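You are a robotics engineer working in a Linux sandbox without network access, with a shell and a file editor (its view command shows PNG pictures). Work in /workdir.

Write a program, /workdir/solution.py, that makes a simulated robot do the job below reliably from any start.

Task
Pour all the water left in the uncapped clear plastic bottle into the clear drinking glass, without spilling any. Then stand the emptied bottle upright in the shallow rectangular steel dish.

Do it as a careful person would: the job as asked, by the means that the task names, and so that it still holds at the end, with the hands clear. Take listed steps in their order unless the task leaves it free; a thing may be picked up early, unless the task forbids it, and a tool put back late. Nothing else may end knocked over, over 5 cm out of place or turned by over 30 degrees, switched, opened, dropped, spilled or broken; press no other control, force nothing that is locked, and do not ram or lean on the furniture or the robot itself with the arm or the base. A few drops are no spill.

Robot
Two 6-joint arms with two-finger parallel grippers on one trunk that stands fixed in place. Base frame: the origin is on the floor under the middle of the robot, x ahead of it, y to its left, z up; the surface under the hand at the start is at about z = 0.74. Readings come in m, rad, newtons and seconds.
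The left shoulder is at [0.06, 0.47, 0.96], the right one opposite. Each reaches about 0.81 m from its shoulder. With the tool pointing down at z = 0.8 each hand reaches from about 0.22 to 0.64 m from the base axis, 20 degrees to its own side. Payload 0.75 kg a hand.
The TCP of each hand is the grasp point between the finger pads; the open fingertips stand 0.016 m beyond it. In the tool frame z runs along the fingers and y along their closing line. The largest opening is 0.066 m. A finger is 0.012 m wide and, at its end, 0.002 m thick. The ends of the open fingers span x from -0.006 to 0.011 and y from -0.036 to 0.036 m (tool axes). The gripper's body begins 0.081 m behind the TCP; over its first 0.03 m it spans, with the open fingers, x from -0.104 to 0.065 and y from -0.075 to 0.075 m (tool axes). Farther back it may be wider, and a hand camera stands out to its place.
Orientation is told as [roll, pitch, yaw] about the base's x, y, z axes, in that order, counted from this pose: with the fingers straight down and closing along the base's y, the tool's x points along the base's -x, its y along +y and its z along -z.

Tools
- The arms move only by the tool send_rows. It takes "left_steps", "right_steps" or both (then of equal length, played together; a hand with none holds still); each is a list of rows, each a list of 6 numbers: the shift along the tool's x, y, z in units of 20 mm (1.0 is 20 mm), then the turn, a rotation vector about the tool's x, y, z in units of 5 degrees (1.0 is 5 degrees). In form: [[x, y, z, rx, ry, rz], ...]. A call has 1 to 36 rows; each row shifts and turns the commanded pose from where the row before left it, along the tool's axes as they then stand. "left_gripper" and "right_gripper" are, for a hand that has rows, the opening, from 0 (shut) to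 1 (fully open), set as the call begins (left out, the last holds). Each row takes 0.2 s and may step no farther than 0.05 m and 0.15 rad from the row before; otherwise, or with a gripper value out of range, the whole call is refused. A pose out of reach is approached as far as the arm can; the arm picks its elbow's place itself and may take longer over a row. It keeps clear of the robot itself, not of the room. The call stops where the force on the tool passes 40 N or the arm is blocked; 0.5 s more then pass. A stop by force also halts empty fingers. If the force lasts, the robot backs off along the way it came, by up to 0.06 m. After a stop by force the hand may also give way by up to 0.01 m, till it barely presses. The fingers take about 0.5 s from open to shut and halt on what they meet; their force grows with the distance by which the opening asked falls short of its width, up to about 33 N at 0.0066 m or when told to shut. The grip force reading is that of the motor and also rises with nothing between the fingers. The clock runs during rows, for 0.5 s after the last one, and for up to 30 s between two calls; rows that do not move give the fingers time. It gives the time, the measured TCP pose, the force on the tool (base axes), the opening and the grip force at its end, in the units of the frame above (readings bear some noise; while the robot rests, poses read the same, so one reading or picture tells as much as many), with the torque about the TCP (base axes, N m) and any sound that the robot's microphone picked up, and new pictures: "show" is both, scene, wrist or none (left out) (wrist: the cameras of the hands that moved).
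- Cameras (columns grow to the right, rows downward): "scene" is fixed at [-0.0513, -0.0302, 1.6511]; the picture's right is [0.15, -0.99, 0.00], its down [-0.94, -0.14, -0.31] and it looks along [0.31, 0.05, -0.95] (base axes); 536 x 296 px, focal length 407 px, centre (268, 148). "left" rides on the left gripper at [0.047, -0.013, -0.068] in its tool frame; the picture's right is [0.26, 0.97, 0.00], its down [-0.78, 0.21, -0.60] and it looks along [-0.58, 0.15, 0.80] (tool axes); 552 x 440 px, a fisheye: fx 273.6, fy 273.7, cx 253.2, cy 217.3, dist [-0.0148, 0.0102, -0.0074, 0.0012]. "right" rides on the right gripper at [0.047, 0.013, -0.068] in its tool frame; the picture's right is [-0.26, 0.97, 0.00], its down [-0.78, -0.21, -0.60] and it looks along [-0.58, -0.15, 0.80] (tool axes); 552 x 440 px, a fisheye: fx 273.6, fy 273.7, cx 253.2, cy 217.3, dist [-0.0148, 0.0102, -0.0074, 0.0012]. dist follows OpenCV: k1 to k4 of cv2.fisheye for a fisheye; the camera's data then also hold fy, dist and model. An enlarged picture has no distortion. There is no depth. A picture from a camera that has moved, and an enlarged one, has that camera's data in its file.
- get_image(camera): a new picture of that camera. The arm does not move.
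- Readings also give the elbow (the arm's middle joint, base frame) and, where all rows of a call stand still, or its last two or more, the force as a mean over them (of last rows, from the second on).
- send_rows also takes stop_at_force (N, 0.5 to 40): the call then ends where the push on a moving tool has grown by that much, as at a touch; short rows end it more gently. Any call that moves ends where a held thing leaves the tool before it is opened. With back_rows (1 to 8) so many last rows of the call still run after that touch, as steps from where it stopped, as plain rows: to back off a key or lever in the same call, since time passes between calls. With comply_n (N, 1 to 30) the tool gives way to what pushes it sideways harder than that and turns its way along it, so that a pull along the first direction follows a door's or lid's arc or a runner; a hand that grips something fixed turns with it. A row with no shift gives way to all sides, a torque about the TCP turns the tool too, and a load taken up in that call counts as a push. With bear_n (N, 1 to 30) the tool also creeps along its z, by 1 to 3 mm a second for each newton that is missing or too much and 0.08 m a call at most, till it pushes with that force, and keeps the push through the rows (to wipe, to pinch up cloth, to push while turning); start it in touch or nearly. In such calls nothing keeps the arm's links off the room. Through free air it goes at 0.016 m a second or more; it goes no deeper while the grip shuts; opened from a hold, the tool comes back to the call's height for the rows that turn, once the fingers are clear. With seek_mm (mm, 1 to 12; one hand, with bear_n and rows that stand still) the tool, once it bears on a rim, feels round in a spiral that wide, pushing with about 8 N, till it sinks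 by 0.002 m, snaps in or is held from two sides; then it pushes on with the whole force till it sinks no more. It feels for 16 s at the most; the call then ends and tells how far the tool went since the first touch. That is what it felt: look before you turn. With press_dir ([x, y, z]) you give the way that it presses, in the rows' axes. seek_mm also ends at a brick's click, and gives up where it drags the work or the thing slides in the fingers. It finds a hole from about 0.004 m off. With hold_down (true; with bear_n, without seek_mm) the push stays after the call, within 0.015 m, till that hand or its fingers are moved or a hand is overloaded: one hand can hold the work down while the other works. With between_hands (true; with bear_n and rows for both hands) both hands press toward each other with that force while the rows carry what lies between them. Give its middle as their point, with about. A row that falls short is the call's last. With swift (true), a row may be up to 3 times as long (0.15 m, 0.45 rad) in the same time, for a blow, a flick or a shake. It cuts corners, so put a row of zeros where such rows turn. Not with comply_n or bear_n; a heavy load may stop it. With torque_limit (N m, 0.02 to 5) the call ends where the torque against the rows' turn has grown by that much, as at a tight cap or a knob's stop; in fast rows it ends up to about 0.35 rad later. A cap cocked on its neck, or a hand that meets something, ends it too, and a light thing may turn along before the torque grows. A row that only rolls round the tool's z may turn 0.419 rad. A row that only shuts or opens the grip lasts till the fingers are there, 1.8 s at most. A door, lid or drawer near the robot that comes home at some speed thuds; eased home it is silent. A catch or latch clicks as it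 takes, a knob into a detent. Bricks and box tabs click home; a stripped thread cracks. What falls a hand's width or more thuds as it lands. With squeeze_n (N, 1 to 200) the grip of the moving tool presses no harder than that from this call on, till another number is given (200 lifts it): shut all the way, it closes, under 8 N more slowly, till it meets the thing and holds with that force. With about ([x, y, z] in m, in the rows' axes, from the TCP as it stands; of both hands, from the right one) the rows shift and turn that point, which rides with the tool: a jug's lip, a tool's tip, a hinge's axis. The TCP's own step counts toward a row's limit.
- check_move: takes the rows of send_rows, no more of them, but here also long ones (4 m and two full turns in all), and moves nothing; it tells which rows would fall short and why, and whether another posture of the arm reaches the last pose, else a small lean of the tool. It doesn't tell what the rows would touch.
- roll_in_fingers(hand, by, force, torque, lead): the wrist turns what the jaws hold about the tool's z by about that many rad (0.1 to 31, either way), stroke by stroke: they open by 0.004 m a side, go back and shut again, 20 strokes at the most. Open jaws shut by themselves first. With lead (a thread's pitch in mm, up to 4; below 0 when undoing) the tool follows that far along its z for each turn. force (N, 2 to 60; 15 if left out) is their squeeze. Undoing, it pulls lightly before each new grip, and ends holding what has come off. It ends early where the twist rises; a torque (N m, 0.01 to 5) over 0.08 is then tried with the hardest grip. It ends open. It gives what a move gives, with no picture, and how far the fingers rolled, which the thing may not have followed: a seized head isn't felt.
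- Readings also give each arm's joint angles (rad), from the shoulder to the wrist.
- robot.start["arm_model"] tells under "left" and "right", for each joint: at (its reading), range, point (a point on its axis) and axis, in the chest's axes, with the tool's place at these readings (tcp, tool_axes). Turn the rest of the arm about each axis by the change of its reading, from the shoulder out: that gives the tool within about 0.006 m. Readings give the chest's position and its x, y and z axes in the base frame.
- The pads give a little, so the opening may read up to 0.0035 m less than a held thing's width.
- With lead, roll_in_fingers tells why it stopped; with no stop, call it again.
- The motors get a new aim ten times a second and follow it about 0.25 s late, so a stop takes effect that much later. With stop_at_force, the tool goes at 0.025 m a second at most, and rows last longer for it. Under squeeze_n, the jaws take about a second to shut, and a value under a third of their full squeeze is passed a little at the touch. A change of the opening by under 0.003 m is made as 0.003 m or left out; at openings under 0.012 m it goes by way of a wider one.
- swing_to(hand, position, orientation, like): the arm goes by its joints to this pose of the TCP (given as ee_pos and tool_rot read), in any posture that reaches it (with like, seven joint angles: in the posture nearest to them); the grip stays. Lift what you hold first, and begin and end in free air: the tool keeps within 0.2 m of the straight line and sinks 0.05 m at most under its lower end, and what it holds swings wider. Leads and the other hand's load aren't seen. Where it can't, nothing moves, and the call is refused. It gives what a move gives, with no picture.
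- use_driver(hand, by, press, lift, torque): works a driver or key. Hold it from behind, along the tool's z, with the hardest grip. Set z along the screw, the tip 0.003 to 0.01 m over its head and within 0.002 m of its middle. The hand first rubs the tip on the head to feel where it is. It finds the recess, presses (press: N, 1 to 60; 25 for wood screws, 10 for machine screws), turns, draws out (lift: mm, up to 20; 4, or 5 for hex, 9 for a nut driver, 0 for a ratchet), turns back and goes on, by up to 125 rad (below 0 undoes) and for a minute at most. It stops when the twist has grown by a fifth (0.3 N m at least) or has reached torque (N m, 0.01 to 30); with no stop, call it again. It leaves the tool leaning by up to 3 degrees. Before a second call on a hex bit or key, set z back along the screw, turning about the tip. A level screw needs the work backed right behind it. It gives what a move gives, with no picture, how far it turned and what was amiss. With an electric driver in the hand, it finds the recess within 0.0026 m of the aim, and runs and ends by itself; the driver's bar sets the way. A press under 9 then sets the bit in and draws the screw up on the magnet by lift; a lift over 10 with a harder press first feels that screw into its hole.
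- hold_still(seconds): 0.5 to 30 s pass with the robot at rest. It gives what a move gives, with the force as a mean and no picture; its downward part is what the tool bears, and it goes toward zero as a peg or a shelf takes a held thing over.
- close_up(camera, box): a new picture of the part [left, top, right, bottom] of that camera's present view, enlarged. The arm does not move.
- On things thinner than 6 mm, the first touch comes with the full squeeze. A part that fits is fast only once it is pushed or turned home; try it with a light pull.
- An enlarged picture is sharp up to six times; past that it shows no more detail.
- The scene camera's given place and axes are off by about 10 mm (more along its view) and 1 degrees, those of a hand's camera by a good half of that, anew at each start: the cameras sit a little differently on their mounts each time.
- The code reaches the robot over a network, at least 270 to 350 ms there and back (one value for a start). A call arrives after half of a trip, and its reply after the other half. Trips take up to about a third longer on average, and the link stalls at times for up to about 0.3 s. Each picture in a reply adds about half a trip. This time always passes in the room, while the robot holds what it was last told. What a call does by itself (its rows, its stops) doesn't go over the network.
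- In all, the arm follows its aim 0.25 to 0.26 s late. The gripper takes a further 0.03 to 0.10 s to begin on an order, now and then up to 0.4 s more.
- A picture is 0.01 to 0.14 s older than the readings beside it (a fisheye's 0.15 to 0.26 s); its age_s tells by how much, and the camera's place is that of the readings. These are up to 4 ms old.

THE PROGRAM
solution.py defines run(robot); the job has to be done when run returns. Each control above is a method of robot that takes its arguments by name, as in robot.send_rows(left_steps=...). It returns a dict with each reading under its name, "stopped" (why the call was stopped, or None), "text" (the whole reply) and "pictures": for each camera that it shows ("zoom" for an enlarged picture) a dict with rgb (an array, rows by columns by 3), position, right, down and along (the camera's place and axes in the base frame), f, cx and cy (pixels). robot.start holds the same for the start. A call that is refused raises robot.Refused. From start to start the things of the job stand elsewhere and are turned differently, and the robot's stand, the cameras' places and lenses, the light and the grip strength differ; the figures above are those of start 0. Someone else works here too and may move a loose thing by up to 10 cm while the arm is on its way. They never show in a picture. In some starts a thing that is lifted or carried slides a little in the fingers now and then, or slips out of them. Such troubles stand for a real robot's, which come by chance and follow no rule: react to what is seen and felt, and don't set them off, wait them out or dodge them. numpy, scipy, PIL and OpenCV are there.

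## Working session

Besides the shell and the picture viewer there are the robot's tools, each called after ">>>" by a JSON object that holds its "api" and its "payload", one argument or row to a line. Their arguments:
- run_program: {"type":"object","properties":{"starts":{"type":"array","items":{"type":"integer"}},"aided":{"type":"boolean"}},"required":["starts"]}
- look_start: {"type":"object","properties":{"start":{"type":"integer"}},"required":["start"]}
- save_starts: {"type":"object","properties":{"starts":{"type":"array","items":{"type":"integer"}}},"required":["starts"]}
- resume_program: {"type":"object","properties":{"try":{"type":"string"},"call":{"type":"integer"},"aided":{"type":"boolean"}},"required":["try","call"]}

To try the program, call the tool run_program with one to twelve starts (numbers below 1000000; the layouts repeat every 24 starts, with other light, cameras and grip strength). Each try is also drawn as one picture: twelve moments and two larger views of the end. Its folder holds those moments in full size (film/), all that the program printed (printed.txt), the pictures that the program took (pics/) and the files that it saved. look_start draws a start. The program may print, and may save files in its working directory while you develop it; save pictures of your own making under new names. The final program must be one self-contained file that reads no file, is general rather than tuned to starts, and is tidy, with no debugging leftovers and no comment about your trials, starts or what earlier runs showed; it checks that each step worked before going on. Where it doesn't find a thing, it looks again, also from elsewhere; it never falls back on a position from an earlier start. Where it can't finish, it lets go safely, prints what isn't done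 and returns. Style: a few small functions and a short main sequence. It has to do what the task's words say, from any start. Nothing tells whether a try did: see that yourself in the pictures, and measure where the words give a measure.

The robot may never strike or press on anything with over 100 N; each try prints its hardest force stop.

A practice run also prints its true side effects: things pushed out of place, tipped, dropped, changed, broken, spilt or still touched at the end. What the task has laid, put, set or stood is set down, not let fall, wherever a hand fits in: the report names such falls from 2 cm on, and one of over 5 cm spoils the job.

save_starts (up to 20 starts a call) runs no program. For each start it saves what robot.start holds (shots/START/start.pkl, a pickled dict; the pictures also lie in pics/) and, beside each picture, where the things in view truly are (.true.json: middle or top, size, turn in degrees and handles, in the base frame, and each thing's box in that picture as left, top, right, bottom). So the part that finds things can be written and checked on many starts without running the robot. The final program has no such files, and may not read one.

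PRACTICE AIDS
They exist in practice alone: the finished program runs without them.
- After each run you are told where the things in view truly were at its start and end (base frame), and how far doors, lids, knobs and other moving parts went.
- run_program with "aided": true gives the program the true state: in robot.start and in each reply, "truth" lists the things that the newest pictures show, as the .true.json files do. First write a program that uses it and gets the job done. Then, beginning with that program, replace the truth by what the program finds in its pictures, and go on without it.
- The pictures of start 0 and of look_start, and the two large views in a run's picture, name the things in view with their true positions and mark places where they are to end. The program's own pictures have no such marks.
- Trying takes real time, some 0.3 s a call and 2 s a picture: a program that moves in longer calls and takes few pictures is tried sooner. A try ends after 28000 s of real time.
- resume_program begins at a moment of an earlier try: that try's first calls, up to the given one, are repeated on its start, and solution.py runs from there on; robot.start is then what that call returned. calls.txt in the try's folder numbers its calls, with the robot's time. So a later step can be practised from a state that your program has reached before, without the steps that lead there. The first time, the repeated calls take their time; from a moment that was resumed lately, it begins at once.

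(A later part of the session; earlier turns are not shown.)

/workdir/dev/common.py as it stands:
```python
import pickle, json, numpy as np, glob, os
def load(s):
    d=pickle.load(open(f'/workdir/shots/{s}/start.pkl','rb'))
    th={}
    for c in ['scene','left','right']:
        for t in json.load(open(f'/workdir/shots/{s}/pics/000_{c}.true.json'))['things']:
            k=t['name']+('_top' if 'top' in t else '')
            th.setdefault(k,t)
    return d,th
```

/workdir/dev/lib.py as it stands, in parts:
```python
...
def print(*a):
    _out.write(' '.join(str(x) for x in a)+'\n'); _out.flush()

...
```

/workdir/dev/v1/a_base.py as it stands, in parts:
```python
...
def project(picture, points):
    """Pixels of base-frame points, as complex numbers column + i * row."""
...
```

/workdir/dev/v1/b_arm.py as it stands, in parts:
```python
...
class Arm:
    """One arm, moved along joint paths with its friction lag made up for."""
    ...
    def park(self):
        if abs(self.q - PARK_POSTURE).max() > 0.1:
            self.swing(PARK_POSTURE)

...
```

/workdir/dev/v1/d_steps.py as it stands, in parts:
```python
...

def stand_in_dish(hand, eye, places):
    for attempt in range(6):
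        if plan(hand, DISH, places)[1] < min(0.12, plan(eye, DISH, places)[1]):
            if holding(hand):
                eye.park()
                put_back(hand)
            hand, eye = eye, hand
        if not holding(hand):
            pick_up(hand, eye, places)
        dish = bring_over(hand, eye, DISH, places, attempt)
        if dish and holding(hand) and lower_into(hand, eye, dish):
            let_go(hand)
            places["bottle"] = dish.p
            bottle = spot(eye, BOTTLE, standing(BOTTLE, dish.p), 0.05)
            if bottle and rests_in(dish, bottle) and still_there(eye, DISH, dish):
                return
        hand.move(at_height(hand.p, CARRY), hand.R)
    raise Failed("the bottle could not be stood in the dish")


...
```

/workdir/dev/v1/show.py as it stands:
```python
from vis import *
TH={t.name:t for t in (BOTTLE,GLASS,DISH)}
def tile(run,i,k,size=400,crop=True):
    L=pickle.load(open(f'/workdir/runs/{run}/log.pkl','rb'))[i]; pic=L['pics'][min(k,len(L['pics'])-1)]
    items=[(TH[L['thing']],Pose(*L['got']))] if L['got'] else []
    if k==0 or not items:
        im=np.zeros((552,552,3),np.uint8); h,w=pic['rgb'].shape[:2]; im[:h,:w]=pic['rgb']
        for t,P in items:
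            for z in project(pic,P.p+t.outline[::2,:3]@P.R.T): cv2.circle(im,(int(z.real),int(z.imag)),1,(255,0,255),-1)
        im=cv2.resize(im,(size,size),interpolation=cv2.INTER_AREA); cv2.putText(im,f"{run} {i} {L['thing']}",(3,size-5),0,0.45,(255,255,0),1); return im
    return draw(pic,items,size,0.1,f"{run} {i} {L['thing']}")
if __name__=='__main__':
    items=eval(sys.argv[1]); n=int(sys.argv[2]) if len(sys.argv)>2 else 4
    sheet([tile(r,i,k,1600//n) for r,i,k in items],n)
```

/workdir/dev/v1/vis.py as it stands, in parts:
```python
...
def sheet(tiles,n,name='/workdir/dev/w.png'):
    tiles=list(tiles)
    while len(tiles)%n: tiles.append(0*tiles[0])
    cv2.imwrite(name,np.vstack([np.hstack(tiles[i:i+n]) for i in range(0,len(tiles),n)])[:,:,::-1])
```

View /workdir/dev/w.png

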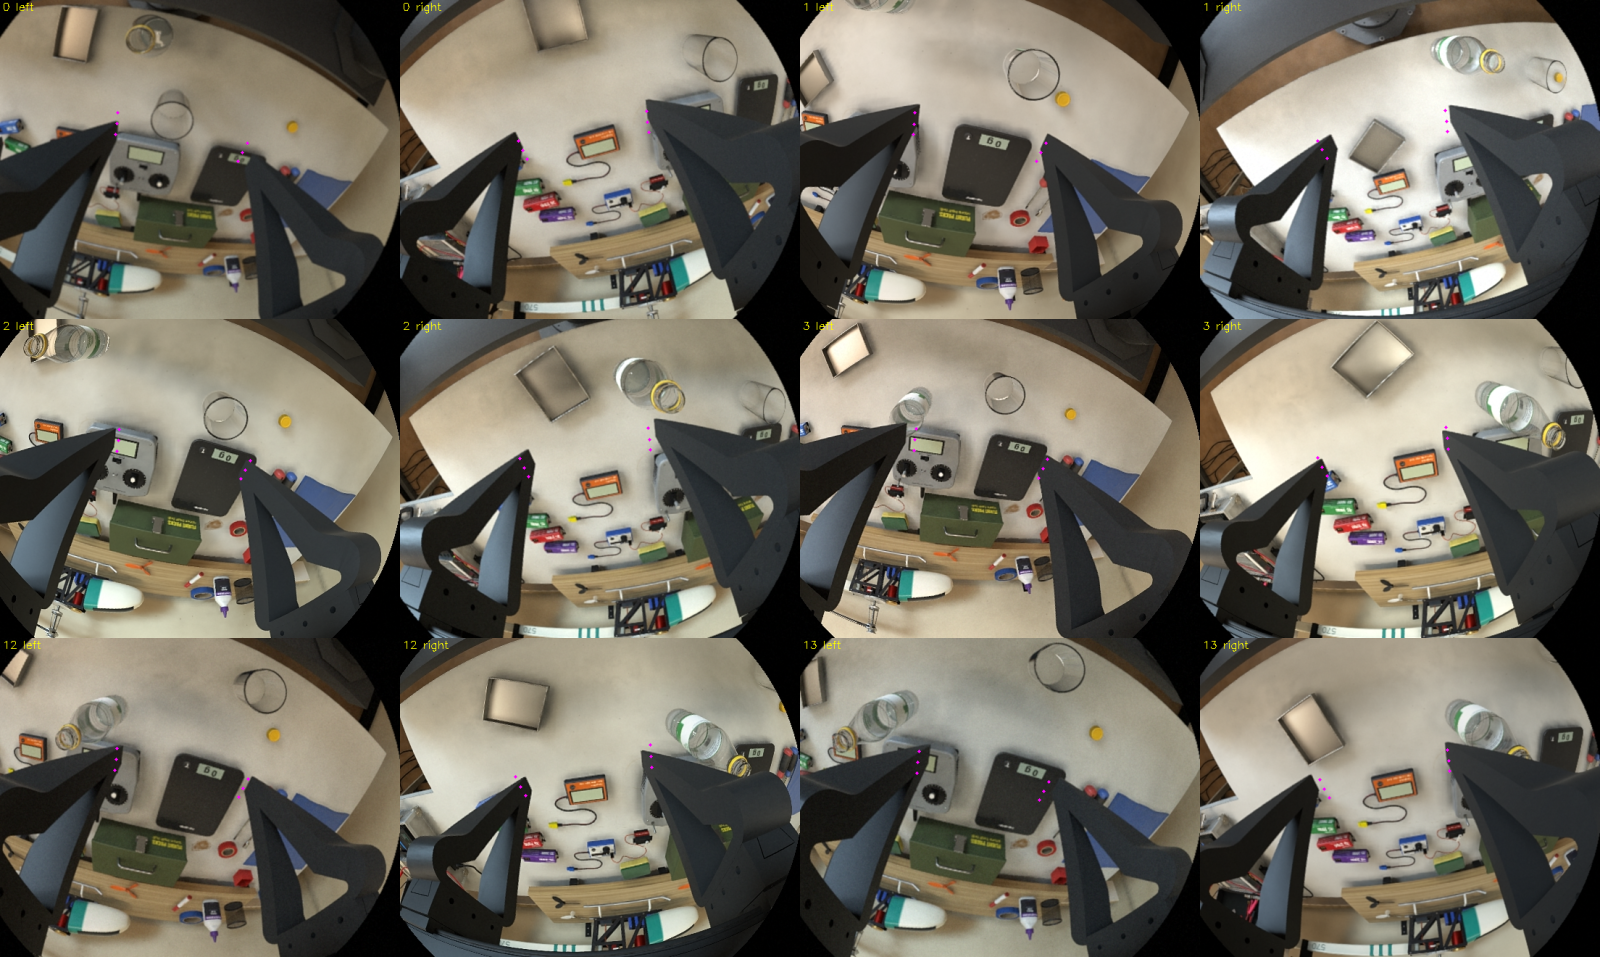

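```bash
cd /workdir/runs; for r in 009_start*; do echo $r; grep -E "spot" $r/out.txt | grep -E "survey|dish |glass|None|find" | sed 's/   spot //; s/stand_in_dish/sid/' | cut -c1-150; done
```

```text
009_start0
0 survey left bottle None None off None 2.2s
1 survey left glass None None off None 1.2s
2 survey left dish None None off None 1.8s
3 survey right bottle None None off None 1.8s
4 survey right glass None None off None 1.2s
5 survey right dish [ 0.231 -0.109  0.738] [0.018 0.01  1.   ] off [-0.025 -0.002 -0.004] 1.8s
6 survey left bottle None None off None 2.1s
7 survey left glass [0.379 0.127 0.844] [-0.009  0.064  0.998] off [-0.001 -0.01   0.012] 1.2s
8 survey right bottle [0.216 0.055 0.915] [0.007 0.006 1.   ] off [-0.018 -0.016 -0.005] 2.2s
9 pour/pick_up/find left bottle None None off None 1.3s
13 pour/bring_over/find left glass [0.382 0.128 0.85 ] [-0.015  0.045  0.999] off [ 0.002 -0.009  0.018] 1.1s
15 pour/tip_out/measure left bottle None None off None 1.0s
17 pour/tip_out/measure left bottle None None off None 1.0s
27 pour/tip_out/measure left bottle None None off None 1.1s
28 sid/bring_over/find left dish [ 0.253 -0.115  0.76 ] [0.016 0.017 1.   ] off [-0.003 -0.008  0.018] 1.2s
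35 sid/lower_into left bottle None None off None 0.8s
36 sid left bottle None None off None 0.8s
009_start1
0 survey left bottle [0.642 0.343 0.888] [0.347 0.361 0.866] off [ 0.357  0.246 -0.032] 2.2s
1 survey left glass [0.374 0.343 0.828] [-0.042  0.036  0.998] off [ 0.009 -0.003 -0.004] 1.3s
2 survey left dish None None off None 1.8s
3 survey right bottle None None off None 2.0s
4 survey right dish [ 0.432 -0.128  0.717] [-0.003  0.055  0.998] off [-0.032 -0.013 -0.025] 1.8s
5 survey left bottle None None off None 2.0s
6 survey right bottle [0.26  0.08  0.886] [-0.018  0.057  0.998] off [-0.025 -0.017 -0.034] 2.3s
7 pour/pick_up/find right bottle [0.277 0.089 0.895] [-0.053  0.049  0.997] off [-0.008 -0.008 -0.025] 1.6s
11 pour/pick_up/find right bottle [0.274 0.088 0.895] [-0.049  0.051  0.997] off [-0.008 -0.009 -0.025] 1.5s
15 pour/bring_over/find right glass [0.383 0.341 0.814] [-0.073  0.045  0.996] off [ 0.018 -0.005 -0.018] 1.2s
16 pour/pick_up/find right bottle [0.26  0.084 0.894] [-0.056  0.053  0.997] off [-0.008 -0.01  -0.026] 1.5s
20 pour/bring_over/find right glass [0.361 0.339 0.799] [-0.068  0.045  0.997] off [-0.004 -0.007 -0.033] 1.1s
35 sid/bring_over/find right dish [ 0.438 -0.122  0.71 ] [-0.015  0.055  0.998] off [-0.026 -0.007 -0.032] 1.2s
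43 sid right bottle [ 0.427 -0.106  0.897] [-0.001  0.052  0.999] off [-0.026 -0.003 -0.026] 1.1s
009_start12
0 survey left bottle [0.653 0.32  0.846] [0.356 0.333 0.873] off [ 0.251  0.218 -0.074] 2.3s
1 survey left glass [0.424 0.017 0.765] [-0.051  0.029  0.998] off [ 0.148 -0.337 -0.067] 1.2s
2 survey left dish None None off None 1.9s
3 survey right bottle None None off None 1.9s
4 survey right glass None None off None 1.2s
5 survey right dish [ 0.307 -0.2    0.736] [0.059 0.024 0.998] off [-0.005  0.012 -0.006] 1.6s
6 survey left bottle None None off None 2.2s
7 survey left glass None None off None 1.2s
8 survey right bottle [0.417 0.11  0.907] [ 0.042 -0.005  0.999] off [ 0.015  0.008 -0.013] 2.2s
9 survey right glass None None off None 1.2s
10 survey left glass [0.286 0.367 0.821] [-0.043 -0.001  0.999] off [ 0.01   0.013 -0.011] 1.2s
11 pour/pick_up/find right bottle [0.406 0.117 0.914] [ 0.053 -0.004  0.999] off [ 0.004  0.015 -0.006] 1.5s
15 pour/bring_over/find right glass [0.276 0.373 0.831] [ 0.05  -0.013  0.999] off [-0.     0.019 -0.001] 1.2s
30 sid/bring_over/find right dish [ 0.299 -0.192  0.726] [ 0.061 -0.01   0.998] off [-0.013  0.02  -0.016] 1.4s
36 sid right bottle [ 0.296 -0.208  0.916] [ 0.061 -0.     0.998] off [-0.     0.014 -0.007] 1.4s
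009_start13
0 survey left bottle None None off None 2.0s
1 survey left glass [0.25  0.307 0.83 ] [0.051 0.002 0.999] off [-0.015  0.011 -0.002] 1.2s
2 survey left dish [ 0.53  -0.16   0.665] [ 0.03  -0.146  0.989] off [ 0.164  0.079 -0.077] 1.7s
3 survey right bottle None None off None 2.2s
4 survey right dish [ 0.37  -0.244  0.747] [-0.005  0.021  1.   ] off [ 0.004 -0.005  0.005] 1.8s
5 survey left bottle [0.398 0.057 0.905] [ 0.038 -0.052  0.998] off [-0.007  0.01  -0.015] 2.0s
6 pour/pick_up/find right bottle [0.409 0.043 0.921] [ 0.001 -0.002  1.   ] off [ 0.004 -0.004  0.001] 1.5s
10 pour/bring_over/find right glass [0.268 0.293 0.831] [-0.001 -0.006  1.   ] off [ 0.003 -0.003 -0.001] 1.1s
25 sid/pick_up/find left bottle [0.397 0.057 0.908] [ 0.041 -0.036  0.999] off [-0.012  0.01  -0.012] 1.6s
29 sid/bring_over/find left dish [ 0.365 -0.214  0.721] [ 0.023 -0.05   0.998] off [-0.001  0.025 -0.021] 1.3s
35 sid left bottle [ 0.373 -0.222  0.904] [ 0.013 -0.057  0.998] off [ 0.001  0.015 -0.019] 1.1s
009_start2
0 survey left bottle [0.657 0.352 0.801] [0.368 0.287 0.885] off [ 0.358  0.302 -0.119] 2.2s
1 survey left glass [0.369 0.339 0.827] [0.008 0.028 1.   ] off [-0.005  0.003 -0.005] 1.2s
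2 survey left dish [ 0.557 -0.202  0.621] [0.034 0.023 0.999] off [ 0.275 -0.111 -0.121] 1.7s
3 survey right bottle None None off None 1.7s
4 survey right dish [ 0.286 -0.106  0.723] [-0.031  0.031  0.999] off [ 0.004 -0.015 -0.019] 1.8s
5 survey left bottle [0.293 0.055 0.913] [-0.004 -0.025  1.   ] off [-0.006  0.005 -0.007] 2.2s
6 pour/pick_up/find right bottle [0.3   0.048 0.91 ] [-0.044  0.018  0.999] off [ 0.001 -0.002 -0.01 ] 1.5s
10 pour/pick_up/find right bottle [0.297 0.045 0.909] [-0.047  0.018  0.999] off [ 0.    -0.002 -0.011] 1.6s
14 pour/bring_over/find right glass [0.374 0.346 0.829] [-0.046 -0.     0.999] off [-0.     0.01  -0.003] 1.1s
29 sid/bring_over/find right dish [ 0.287 -0.106  0.729] [-0.036  0.042  0.998] off [ 0.005 -0.015 -0.013] 1.2s
35 sid right bottle [ 0.276 -0.104  0.909] [-0.034  0.032  0.999] off [ 0.001 -0.008 -0.014] 1.0s
009_start3
0 survey left bottle None None off None 2.3s
1 survey left glass [0.346 0.265 0.849] [-0.025  0.129  0.991] off [ 0.009 -0.025  0.017] 1.3s
2 survey left dish None None off None 1.9s
3 survey right bottle None None off None 1.7s
4 survey right dish [ 0.306 -0.07   0.732] [-0.045 -0.046  0.998] off [ 0.011  0.022 -0.01 ] 1.6s
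5 survey left bottle None None off None 2.3s
6 survey right bottle None None off None 2.3s
7 survey left bottle None None off None 2.1s
8 survey right bottle None None off None 1.7s
9 survey left bottle None None off None 2.2s
10 survey right bottle None None off None 2.2s
11 survey left bottle [0.395 0.11  0.931] [0.03  0.098 0.995] off [-0.01  -0.005  0.011] 2.1s
12 pour/pick_up/find right bottle [0.41  0.129 0.927] [-0.022 -0.03   0.999] off [0.005 0.014 0.007] 1.5s
16 pour/pick_up/find right bottle [0.399 0.126 0.927] [-0.021 -0.03   0.999] off [0.005 0.015 0.007] 1.7s
20 pour/pick_up/find right bottle [0.388 0.123 0.927] [-0.021 -0.028  0.999] off [0.004 0.014 0.007] 1.6s
24 pour/bring_over/find right glass [0.34  0.317 0.845] [-0.028 -0.05   0.998] off [0.003 0.027 0.013] 1.1s
39 sid/bring_over/find right dish [ 0.305 -0.082  0.748] [-0.025  0.016  1.   ] off [0.01  0.01  0.006] 1.2s
45 sid right bottle None None off None 0.9s
46 sid/pick_up/find right bottle None None off None 1.1s
47 sid/pick_up/find right bottle None None off None 1.2s
48 sid/pick_up/find right bottle None None off None 1.1s
49 sid/pick_up/find right bottle None None off None 1.1s
50 sid/pick_up/find right bottle None None off None 1.1s
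```

```bash
cd /workdir/dev/v1; python show.py "[('009_start0',0,0),('009_start0',6,0),('009_start0',9,0),('009_start0',9,1),('009_start0',15,0),('009_start0',15,1),('009_start0',35,0),('009_start0',35,1),('009_start1',0,0),('009_start1',0,1),('009_start1',5,0),('009_start3',5,0),('009_start3',6,0),('009_start3',7,0),('009_start12',1,0),('009_start12',7,0)]" 4
```

```text
(no output)
```

View /workdir/dev/w.png

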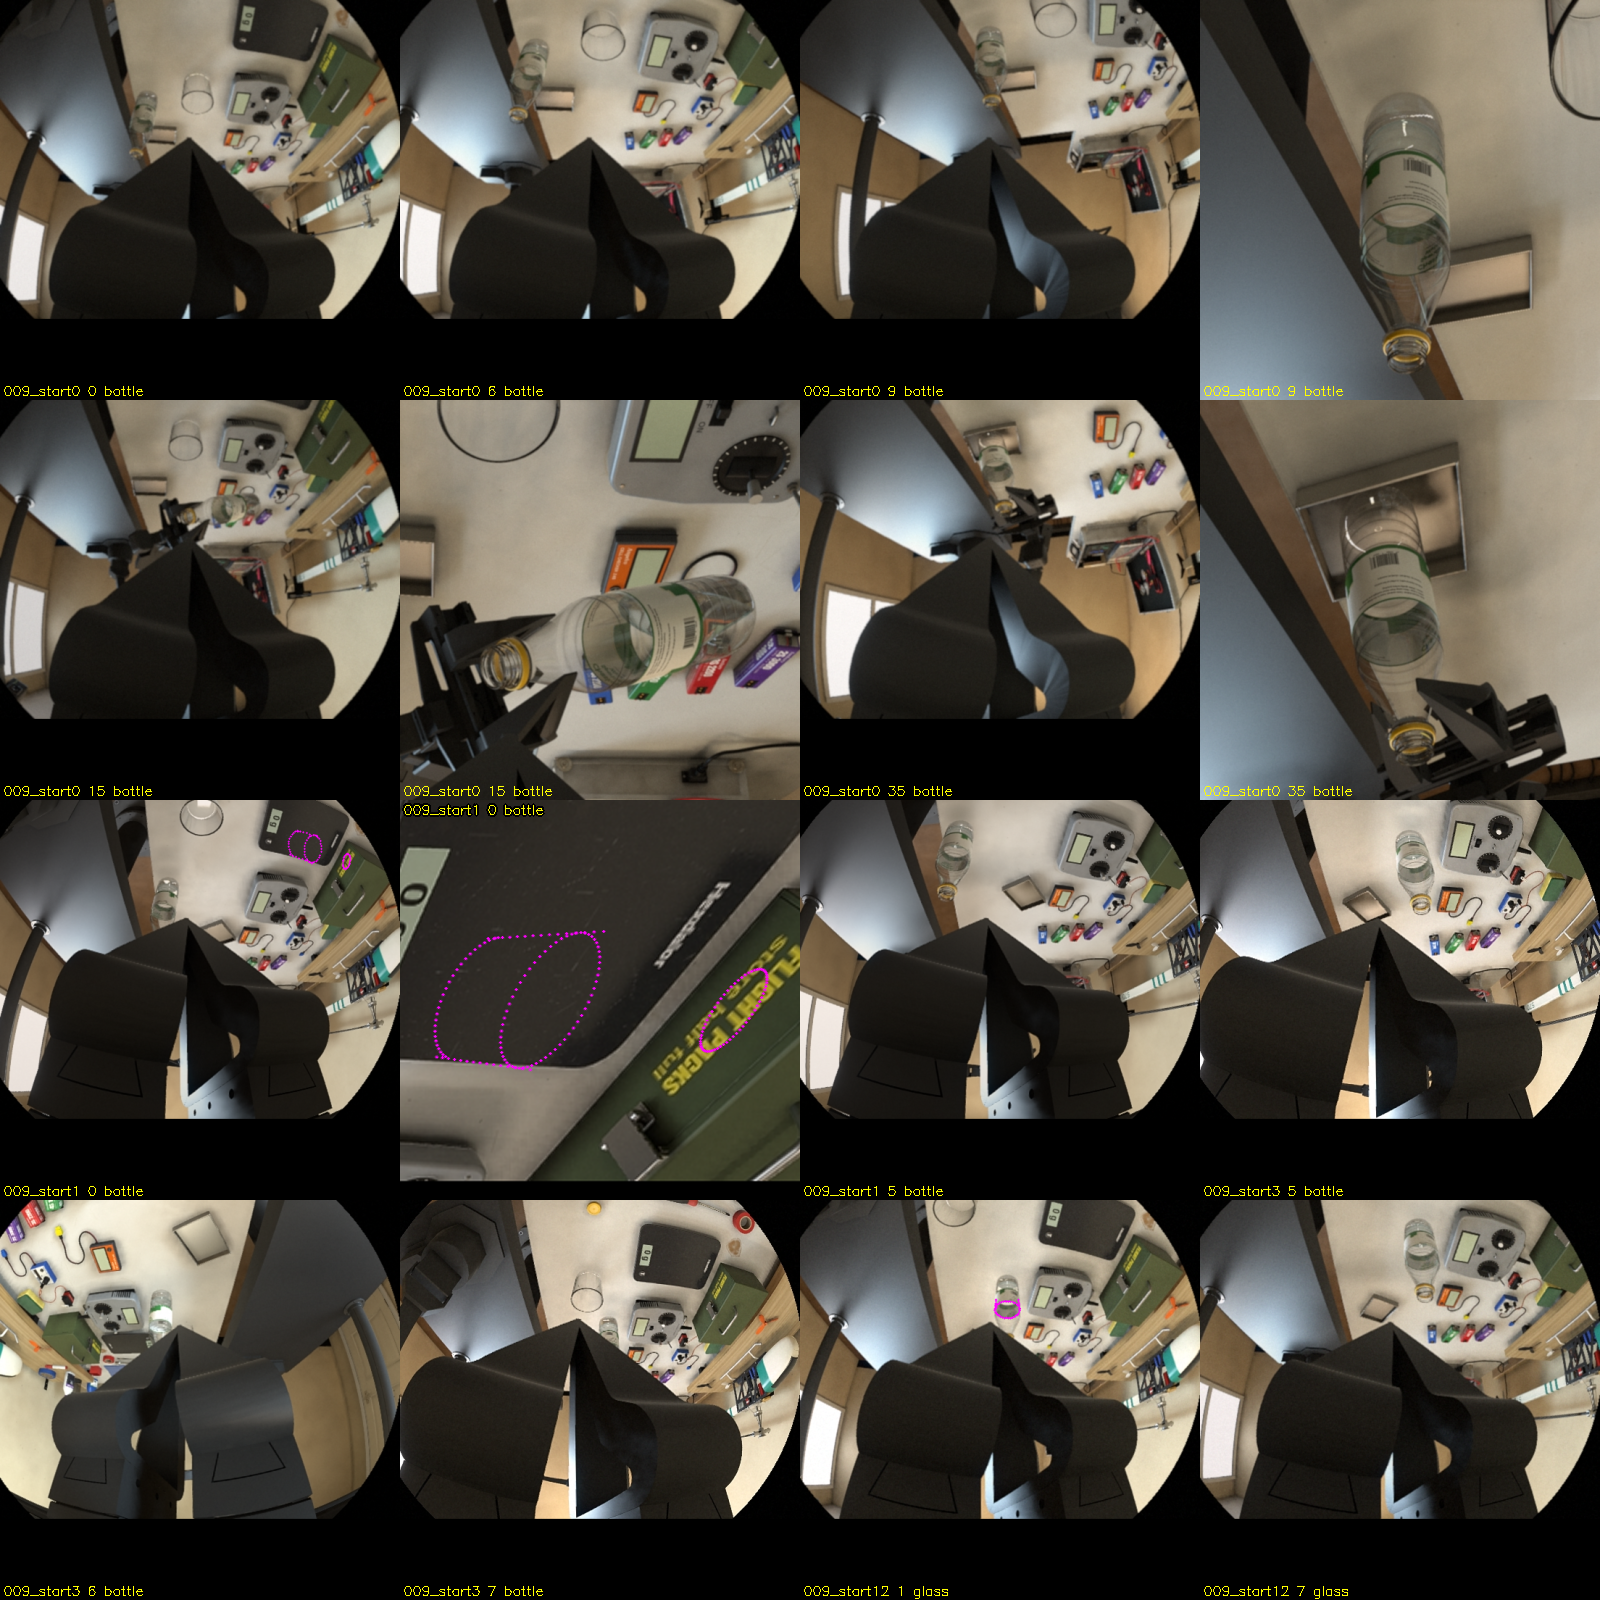

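```bash
cd /workdir/dev/v1; python - <<'E'
from vis import *
L=pickle.load(open('/workdir/runs/009_start0/log.pkl','rb'))
for l in L[:16]:
    for p in l['pics'][1:]: print(p['rgb'].shape, round(p['f']), p['cx'],p['cy'], list(p.keys()))
import json
for s in range(0,24,3):
    d,th=load(s); p=d['pictures']['scene']; print(s,p['rgb'].shape,round(p['f']),np.array(p['position']),np.array(p['along']),np.array(p['right']), 'dist' in p)
E
cat a_base.py b_arm.py > /workdir/solution.py; cat >> /workdir/solution.py <<'E'
import pickle
def run(robot):
    arms=[Arm(robot,'left'),Arm(robot,'right')]
    for a in arms: a.park()
    r=robot.get_image(camera='scene'); lens=r['pictures']['scene']; out=dict(full=lens,truth=r.get('truth'),tiles=[],tight={})
    def zoom(points):
        z=project(lens,np.array(points,float)); h,w=lens['rgb'].shape[:2]
        box=[int(max(z.real.min(),0)),int(max(z.imag.min(),0)),int(min(z.real.max(),w-1)),int(min(z.imag.max(),h-1))]
        return robot.close_up(camera='scene',box=box)['pictures']['zoom']
    for y in (-0.2,0.05,0.3):
        out['tiles'].append(zoom([[x,y+dy,z] for x in (0.17,0.58) for dy in (-0.17,0.17) for z in (0.74,0.95)]))
    for t in r['truth']:
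        if t['name'] in ('water bottle','tumbler','steel parts dish') and 'centre' in t:
            c=t['centre']; out['tight'][t['name']]=zoom([[c[0]+dx,c[1]+dy,z] for dx in (-0.07,0.07) for dy in (-0.07,0.07) for z in (0.74,2*c[2]-0.74)])
    pickle.dump(out,open('scene.pkl','wb'))
E
```

```text
(552, 552, 3) 322 -139.2 690.8 ['position', 'right', 'down', 'along', 'f', 'cx', 'cy', 'age_s', 'rgb']
(552, 552, 3) 2016 -568.6 759.8 ['position', 'right', 'down', 'along', 'f', 'cx', 'cy', 'age_s', 'rgb']
(552, 552, 3) 803 -115.7 957.4 ['position', 'right', 'down', 'along', 'f', 'cx', 'cy', 'age_s', 'rgb']
(552, 552, 3) 1366 -19.8 874.9 ['position', 'right', 'down', 'along', 'f', 'cx', 'cy', 'age_s', 'rgb']
(552, 552, 3) 1306 -28.3 839.7 ['position', 'right', 'down', 'along', 'f', 'cx', 'cy', 'age_s', 'rgb']
(552, 552, 3) 306 -103.6 655.2 ['position', 'right', 'down', 'along', 'f', 'cx', 'cy', 'age_s', 'rgb']
(552, 552, 3) 1090 145.9 1048.0 ['position', 'right', 'down', 'along', 'f', 'cx', 'cy', 'age_s', 'rgb']
(552, 552, 3) 1231 -77.9 598.3 ['position', 'right', 'down', 'along', 'f', 'cx', 'cy', 'age_s', 'rgb']
(552, 552, 3) 716 252.2 690.3 ['position', 'right', 'down', 'along', 'f', 'cx', 'cy', 'age_s', 'rgb']
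(552, 552, 3) 490 367.7 550.4 ['position', 'right', 'down', 'along', 'f', 'cx', 'cy', 'age_s', 'rgb']
(552, 552, 3) 420 327.4 477.5 ['position', 'right', 'down', 'along', 'f', 'cx', 'cy', 'age_s', 'rgb']
(552, 552, 3) 1469 260.7 1214.2 ['position', 'right', 'down', 'along', 'f', 'cx', 'cy', 'age_s', 'rgb']
(552, 552, 3) 868 124.8 548.9 ['position', 'right', 'down', 'along', 'f', 'cx', 'cy', 'age_s', 'rgb']
0 (296, 536, 3) 407 [-0.051 -0.03   1.651] [ 0.311  0.046 -0.949] [ 0.147 -0.989  0.   ] False
3 (296, 536, 3) 407 [0.359 0.158 2.085] [-0.146 -0.082 -0.986] [-0.492  0.871  0.   ] False
6 (296, 536, 3) 363 [ 0.241 -0.111  1.741] [-0.147  0.071 -0.987] [0.436 0.9   0.   ] False
9 (296, 536, 3) 315 [ 0.003 -0.135  1.658] [ 0.363  0.157 -0.919] [ 0.397 -0.918  0.   ] False
12 (296, 536, 3) 336 [0.145 0.055 1.818] [-0.003  0.035 -0.999] [ 0.    -0.999 -0.035] False
15 (296, 536, 3) 407 [-0.403 -0.631  1.661] [ 0.568  0.564 -0.599] [ 0.705 -0.709  0.   ] False
18 (296, 536, 3) 407 [-0.033  0.261  1.775] [ 0.259 -0.213 -0.942] [-0.635 -0.772  0.   ] False
21 (296, 536, 3) 363 [-0.231 -0.594  1.385] [ 0.526  0.697 -0.488] [ 0.798 -0.603  0.   ] False
```

>>> {"api": "run_program", "payload": {
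  "starts": [4,5,6,7,8,9,10,11],
  "aided": true
}}

```text
start 4: the program ran to its end; ended at 7 s after 8 calls; force stops 0; side effects: none; picture: runs/010_start4/film.png
truly, at the start (base frame, m): water bottle middle [0.284, -0.064, 0.846], turned 16.0 degrees; tumbler middle [0.326, 0.22, 0.786], turned 84.0 degrees; steel parts dish top [0.461, -0.149, 0.742], turned -125.0 degrees; steel parts dish middle [0.461, -0.149, 0.75], turned -125.0 degrees; kitchen scale tare button middle [0.529, 0.235, 0.759], slid to -0.0 (shut 0.0, open 0.002); lid middle [0.4, 0.4, 0.746], turned -90.0 degrees; throttle stick middle [0.618, 0.097, 0.806], turned to -26.0 degrees (shut -26.0, open 26.0); checker step key middle [0.562, -0.188, 0.759], slid to -0.0 (shut 0.0, open 0.002); cell checker middle [0.58, -0.16, 0.749], turned -90.0 degrees; rudder gimbal middle [0.632, 0.097, 0.777], turned to 0.0 degrees (shut 0.0, open 26.0); elevator stick middle [0.632, 0.003, 0.81], turned to 0.0 degrees (shut 0.0, open 26.0); kitchen scale middle [0.615, 0.29, 0.749], turned -90.0 degrees; radio transmitter middle [0.634, 0.05, 0.768], turned -90.0 degrees; aileron gimbal middle [0.632, 0.003, 0.777], turned to 0.0 degrees (shut 0.0, open 26.0); steel box latch middle [0.745, 0.18, 0.817], turned to -0.0 degrees (shut 0.0, open 110.0); checker lead middle [0.649, -0.2, 0.743]
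truly, at the end (base frame, m): water bottle middle [0.284, -0.064, 0.846], turned 16.0 degrees; tumbler middle [0.326, 0.22, 0.786], turned 84.0 degrees; steel parts dish top [0.461, -0.149, 0.742], turned -125.0 degrees; three-cell battery pack middle [0.578, -0.395, 0.754], turned -76.0 degrees; cross screwdriver middle [0.625, 0.455, 0.755], turned -2.0 degrees
truly, parts that move: kitchen scale tare button slides from 0 (shut) to 2 (open) mm: -0 at the start, -0 to -0 on the way, -0 at the end; throttle stick turns from -26 (shut) to 26 (open) degrees: -26 at the start, -26 to -26 on the way, -26 at the end; checker step key slides from 0 (shut) to 2 (open) mm: -0 at the start, -0 to -0 on the way, -0 at the end; rudder gimbal turns from 0 (shut) to 26 (open) degrees: 0 at the start, 0 to 0 on the way, 0 at the end; elevator stick turns from 0 (shut) to 26 (open) degrees: 0 at the start, 0 to 0 on the way, 0 at the end; aileron gimbal turns from 0 (shut) to 26 (open) degrees: 0 at the start, 0 to 0 on the way, 0 at the end; steel box latch turns from 0 (shut) to 110 (open) degrees: -0 at the start, -0 to -0 on the way, -0 at the end

start 5: the program ran to its end; ended at 8 s after 8 calls; force stops 0; side effects: none; picture: runs/010_start5/film.png
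truly, at the start (base frame, m): water bottle middle [0.345, 0.07, 0.846], turned -142.0 degrees; tumbler middle [0.412, 0.368, 0.786], turned -103.0 degrees; steel parts dish top [0.293, -0.1, 0.742], turned 161.0 degrees; steel parts dish middle [0.293, -0.1, 0.75], turned 161.0 degrees; cell checker middle [0.58, -0.11, 0.749], turned -90.0 degrees; elevator stick middle [0.632, 0.053, 0.81], turned to 0.0 degrees (shut 0.0, open 26.0); kitchen scale tare button middle [0.529, 0.285, 0.759], slid to -0.0 (shut 0.0, open 0.002); aileron gimbal middle [0.632, 0.053, 0.777], turned to 0.0 degrees (shut 0.0, open 26.0); radio transmitter middle [0.634, 0.1, 0.768], turned -90.0 degrees
truly, at the end (base frame, m): water bottle middle [0.345, 0.07, 0.846], turned -142.0 degrees; tumbler middle [0.412, 0.368, 0.786], turned -103.0 degrees; steel parts dish top [0.293, -0.1, 0.742], turned 161.0 degrees; three-cell battery pack middle [0.578, -0.346, 0.754], turned -76.0 degrees
truly, parts that move: elevator stick turns from 0 (shut) to 26 (open) degrees: 0 at the start, 0 to 0 on the way, 0 at the end; kitchen scale tare button slides from 0 (shut) to 2 (open) mm: -0 at the start, -0 to -0 on the way, -0 at the end; aileron gimbal turns from 0 (shut) to 26 (open) degrees: 0 at the start, 0 to 0 on the way, 0 at the end

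start 6: the program ran to its end; ended at 8 s after 8 calls; force stops 0; side effects: none; picture: runs/010_start6/film.png
truly, at the start (base frame, m): water bottle middle [0.3, -0.057, 0.846], turned -17.0 degrees; tumbler middle [0.249, 0.08, 0.786], turned 6.0 degrees; steel parts dish top [0.258, -0.24, 0.742], turned -157.0 degrees; elevator stick middle [0.582, 0.003, 0.81], turned to 0.0 degrees (shut 0.0, open 26.0); kitchen scale tare button middle [0.479, 0.235, 0.759], slid to -0.0 (shut 0.0, open 0.002); radio transmitter middle [0.584, 0.05, 0.768], turned -90.0 degrees; rudder gimbal middle [0.582, 0.097, 0.777], turned to 0.0 degrees (shut 0.0, open 26.0); aileron gimbal middle [0.582, 0.003, 0.777], turned to 0.0 degrees (shut 0.0, open 26.0); steel parts dish middle [0.258, -0.24, 0.75], turned -157.0 degrees
truly, at the end (base frame, m): water bottle middle [0.3, -0.057, 0.846], turned -17.0 degrees; tumbler middle [0.249, 0.08, 0.786], turned 6.0 degrees; steel parts dish top [0.258, -0.24, 0.742], turned -157.0 degrees; three-cell battery pack middle [0.528, -0.396, 0.754], turned -76.0 degrees; cross screwdriver middle [0.575, 0.455, 0.755], turned -2.0 degrees
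truly, parts that move: elevator stick turns from 0 (shut) to 26 (open) degrees: 0 at the start, 0 to 0 on the way, 0 at the end; kitchen scale tare button slides from 0 (shut) to 2 (open) mm: -0 at the start, -0 to -0 on the way, -0 at the end; rudder gimbal turns from 0 (shut) to 26 (open) degrees: 0 at the start, 0 to 0 on the way, 0 at the end; aileron gimbal turns from 0 (shut) to 26 (open) degrees: 0 at the start, 0 to 0 on the way, 0 at the end

start 7: the program ran to its end; ended at 8 s after 8 calls; force stops 0; side effects: none; picture: runs/010_start7/film.png
truly, at the start (base frame, m): water bottle middle [0.325, 0.094, 0.846], turned 8.0 degrees; tumbler middle [0.467, 0.166, 0.786], turned -180.0 degrees; steel parts dish top [0.447, -0.113, 0.742], turned -36.0 degrees; steel parts dish middle [0.447, -0.113, 0.75], turned -36.0 degrees; kitchen scale tare button middle [0.529, 0.285, 0.759], slid to -0.0 (shut 0.0, open 0.002); throttle stick middle [0.618, 0.147, 0.806], turned to -26.0 degrees (shut -26.0, open 26.0); lid middle [0.4, 0.45, 0.746], turned -90.0 degrees; checker step key middle [0.562, -0.138, 0.759], slid to -0.0 (shut 0.0, open 0.002); rudder gimbal middle [0.632, 0.147, 0.777], turned to 0.0 degrees (shut 0.0, open 26.0); cell checker middle [0.58, -0.11, 0.749], turned -90.0 degrees; kitchen scale middle [0.615, 0.34, 0.749], turned -90.0 degrees; radio transmitter middle [0.634, 0.1, 0.768], turned -90.0 degrees; aileron gimbal middle [0.632, 0.053, 0.777], turned to 0.0 degrees (shut 0.0, open 26.0); steel box latch middle [0.745, 0.23, 0.817], turned to -0.0 degrees (shut 0.0, open 110.0); checker lead middle [0.649, -0.15, 0.743]; three-cell battery pack middle [0.578, -0.345, 0.754], turned -76.0 degrees
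truly, at the end (base frame, m): water bottle middle [0.325, 0.094, 0.846], turned 8.0 degrees; tumbler middle [0.467, 0.166, 0.786], turned -180.0 degrees; steel parts dish top [0.447, -0.113, 0.742], turned -36.0 degrees; three-cell battery pack middle [0.578, -0.345, 0.754], turned -76.0 degrees
truly, parts that move: kitchen scale tare button slides from 0 (shut) to 2 (open) mm: -0 at the start, -0 to -0 on the way, -0 at the end; throttle stick turns from -26 (shut) to 26 (open) degrees: -26 at the start, -26 to -26 on the way, -26 at the end; checker step key slides from 0 (shut) to 2 (open) mm: -0 at the start, -0 to -0 on the way, -0 at the end; rudder gimbal turns from 0 (shut) to 26 (open) degrees: 0 at the start, 0 to 0 on the way, 0 at the end; aileron gimbal turns from 0 (shut) to 26 (open) degrees: 0 at the start, 0 to 0 on the way, 0 at the end; steel box latch turns from 0 (shut) to 110 (open) degrees: -0 at the start, -0 to -0 on the way, -0 at the end

start 8: the program ran to its end; ended at 8 s after 8 calls; force stops 0; side effects: none; picture: runs/010_start8/film.png
truly, at the start (base frame, m): water bottle middle [0.251, -0.052, 0.846], turned 120.0 degrees; tumbler middle [0.376, 0.183, 0.786], turned 127.0 degrees; steel parts dish top [0.423, -0.14, 0.742], turned -79.0 degrees; steel parts dish middle [0.423, -0.14, 0.75], turned -79.0 degrees; kitchen scale tare button middle [0.479, 0.285, 0.759], slid to -0.0 (shut 0.0, open 0.002); elevator stick middle [0.582, 0.053, 0.81], turned to 0.0 degrees (shut 0.0, open 26.0); rudder gimbal middle [0.582, 0.147, 0.777], turned to 0.0 degrees (shut 0.0, open 26.0); radio transmitter middle [0.584, 0.1, 0.768], turned -90.0 degrees; aileron gimbal middle [0.582, 0.053, 0.777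], turned to 0.0 degrees (shut 0.0, open 26.0); cell checker middle [0.53, -0.11, 0.749], turned -90.0 degrees; lid middle [0.35, 0.45, 0.746], turned -90.0 degrees
truly, at the end (base frame, m): water bottle middle [0.251, -0.052, 0.846], turned 120.0 degrees; tumbler middle [0.376, 0.183, 0.786], turned 127.0 degrees; steel parts dish top [0.423, -0.14, 0.742], turned -79.0 degrees; three-cell battery pack middle [0.528, -0.345, 0.754], turned -76.0 degrees; steel box latch middle [0.695, 0.23, 0.817], turned to -0.0 degrees (shut 0.0, open 110.0); cross screwdriver middle [0.575, 0.505, 0.755], turned -2.0 degrees; kitchen scale middle [0.565, 0.34, 0.749], turned -90.0 degrees; kitchen scale tare button middle [0.479, 0.285, 0.759], slid to -0.0 (shut 0.0, open 0.002)
truly, parts that move: kitchen scale tare button slides from 0 (shut) to 2 (open) mm: -0 at the start, -0 to -0 on the way, -0 at the end; elevator stick turns from 0 (shut) to 26 (open) degrees: 0 at the start, 0 to 0 on the way, 0 at the end; rudder gimbal turns from 0 (shut) to 26 (open) degrees: 0 at the start, 0 to 0 on the way, 0 at the end; aileron gimbal turns from 0 (shut) to 26 (open) degrees: 0 at the start, 0 to 0 on the way, 0 at the end; steel box latch turns from 0 (shut) to 110 (open) degrees: -0 at the start, -0 to -0 on the way, -0 at the end

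start 9: the program ran to its end; ended at 8 s after 8 calls; force stops 0; side effects: none; picture: runs/010_start9/film.png
truly, at the start (base frame, m): water bottle middle [0.274, 0.013, 0.846], turned 156.0 degrees; tumbler middle [0.405, 0.105, 0.786], turned 129.0 degrees; steel parts dish top [0.285, -0.162, 0.742], turned -104.0 degrees; steel parts dish middle [0.285, -0.162, 0.75], turned -104.0 degrees; cell checker middle [0.58, -0.16, 0.749], turned -90.0 degrees; kitchen scale tare button middle [0.529, 0.235, 0.759], slid to -0.0 (shut 0.0, open 0.002); lid middle [0.4, 0.4, 0.746], turned -90.0 degrees; elevator stick middle [0.632, 0.003, 0.81], turned to 0.0 degrees (shut 0.0, open 26.0); three-cell battery pack middle [0.578, -0.396, 0.754], turned -76.0 degrees; checker lead middle [0.649, -0.2, 0.743]; radio transmitter middle [0.634, 0.05, 0.768], turned -90.0 degrees; rudder gimbal middle [0.632, 0.097, 0.777], turned to 0.0 degrees (shut 0.0, open 26.0); aileron gimbal middle [0.632, 0.003, 0.777], turned to 0.0 degrees (shut 0.0, open 26.0); checker plug middle [0.679, -0.256, 0.745], turned 175.0 degrees; four-cell battery pack middle [0.65, -0.381, 0.754], turned -99.0 degrees; kitchen scale middle [0.615, 0.29, 0.749], turned -90.0 degrees
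truly, at the end (base frame, m): water bottle middle [0.274, 0.013, 0.846], turned 156.0 degrees; tumbler middle [0.405, 0.105, 0.786], turned 129.0 degrees; steel parts dish top [0.285, -0.162, 0.742], turned -104.0 degrees; three-cell battery pack middle [0.578, -0.396, 0.754], turned -76.0 degrees; four-cell battery pack middle [0.65, -0.381, 0.754], turned -99.0 degrees; cross screwdriver middle [0.625, 0.455, 0.755], turned -2.0 degrees
truly, parts that move: kitchen scale tare button slides from 0 (shut) to 2 (open) mm: -0 at the start, -0 to -0 on the way, -0 at the end; elevator stick turns from 0 (shut) to 26 (open) degrees: 0 at the start, 0 to 0 on the way, 0 at the end; rudder gimbal turns from 0 (shut) to 26 (open) degrees: 0 at the start, 0 to 0 on the way, 0 at the end; aileron gimbal turns from 0 (shut) to 26 (open) degrees: 0 at the start, 0 to 0 on the way, 0 at the end

start 10: the program ran to its end; ended at 8 s after 8 calls; force stops 0; side effects: none; picture: runs/010_start10/film.png
truly, at the start (base frame, m): water bottle middle [0.504, 0.051, 0.846], turned -114.0 degrees; tumbler middle [0.339, 0.272, 0.786], turned 17.0 degrees; steel parts dish top [0.342, -0.166, 0.742], turned 13.0 degrees; steel parts dish middle [0.342, -0.166, 0.75], turned 13.0 degrees; cell checker middle [0.63, -0.11, 0.749], turned -90.0 degrees; elevator stick middle [0.682, 0.053, 0.81], turned to 0.0 degrees (shut 0.0, open 26.0); kitchen scale tare button middle [0.579, 0.285, 0.759], slid to -0.0 (shut 0.0, open 0.002); aileron gimbal middle [0.682, 0.053, 0.777], turned to 0.0 degrees (shut 0.0, open 26.0)
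truly, at the end (base frame, m): water bottle middle [0.504, 0.051, 0.846], turned -114.0 degrees; tumbler middle [0.339, 0.272, 0.786], turned 17.0 degrees; steel parts dish top [0.342, -0.166, 0.742], turned 13.0 degrees; lid middle [0.45, 0.45, 0.746], turned -90.0 degrees; kitchen scale tare button middle [0.579, 0.285, 0.759], slid to -0.0 (shut 0.0, open 0.002)
truly, parts that move: elevator stick turns from 0 (shut) to 26 (open) degrees: 0 at the start, 0 to 0 on the way, 0 at the end; kitchen scale tare button slides from 0 (shut) to 2 (open) mm: -0 at the start, -0 to -0 on the way, -0 at the end; aileron gimbal turns from 0 (shut) to 26 (open) degrees: 0 at the start, 0 to 0 on the way, 0 at the end

start 11: the program ran to its end; ended at 8 s after 8 calls; force stops 0; side effects: none; picture: runs/010_start11/film.png
truly, at the start (base frame, m): water bottle middle [0.344, 0.044, 0.846], turned -101.0 degrees; tumbler middle [0.407, 0.161, 0.786], turned -96.0 degrees; steel parts dish top [0.425, -0.112, 0.742], turned 130.0 degrees; steel parts dish middle [0.425, -0.112, 0.75], turned 130.0 degrees; cell checker middle [0.63, -0.11, 0.749], turned -90.0 degrees; elevator stick middle [0.682, 0.053, 0.81], turned to 0.0 degrees (shut 0.0, open 26.0); aileron gimbal middle [0.682, 0.053, 0.777], turned to 0.0 degrees (shut 0.0, open 26.0); kitchen scale tare button middle [0.579, 0.285, 0.759], slid to -0.0 (shut 0.0, open 0.002)
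truly, at the end (base frame, m): water bottle middle [0.344, 0.044, 0.846], turned -101.0 degrees; tumbler middle [0.407, 0.161, 0.786], turned -96.0 degrees; steel parts dish top [0.425, -0.112, 0.742], turned 130.0 degrees; lid middle [0.45, 0.45, 0.746], turned -90.0 degrees; kitchen scale tare button middle [0.579, 0.285, 0.759], slid to -0.0 (shut 0.0, open 0.002)
truly, parts that move: elevator stick turns from 0 (shut) to 26 (open) degrees: 0 at the start, 0 to 0 on the way, 0 at the end; aileron gimbal turns from 0 (shut) to 26 (open) degrees: 0 at the start, 0 to 0 on the way, 0 at the end; kitchen scale tare button slides from 0 (shut) to 2 (open) mm: -0 at the start, -0 to -0 on the way, -0 at the end
```

```bash
cd /workdir/dev/v1; cat > t6.py <<'E'
from vis import *
tiles=[]
for s in range(4,12):
    o=pickle.load(open(f'/workdir/runs/010_start{s}/scene.pkl','rb'))
    if s==4: print([ (p['rgb'].shape,round(p['f'])) for p in o['tiles']+list(o['tight'].values())])
    for p in [o['full'],o['tiles'][1]]+[o['tight'].get(k) for k in ('water bottle','tumbler','steel parts dish')]:
        im=np.zeros((200,360 if p is o['full'] else 300,3),np.uint8)
        if p is not None:
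            h,w=p['rgb'].shape[:2]; k=min(im.shape[1]/w,200/h); r=cv2.resize(p['rgb'],None,fx=k,fy=k,interpolation=cv2.INTER_AREA); im[:r.shape[0],:r.shape[1]]=r[:200,:im.shape[1]]
        tiles.append(im)
sheet(tiles,5)
E
python t6.py
```

```text
[((296, 536, 3), 743), ((296, 536, 3), 669), ((296, 536, 3), 688), ((296, 536, 3), 1824), ((296, 536, 3), 2006)]
```

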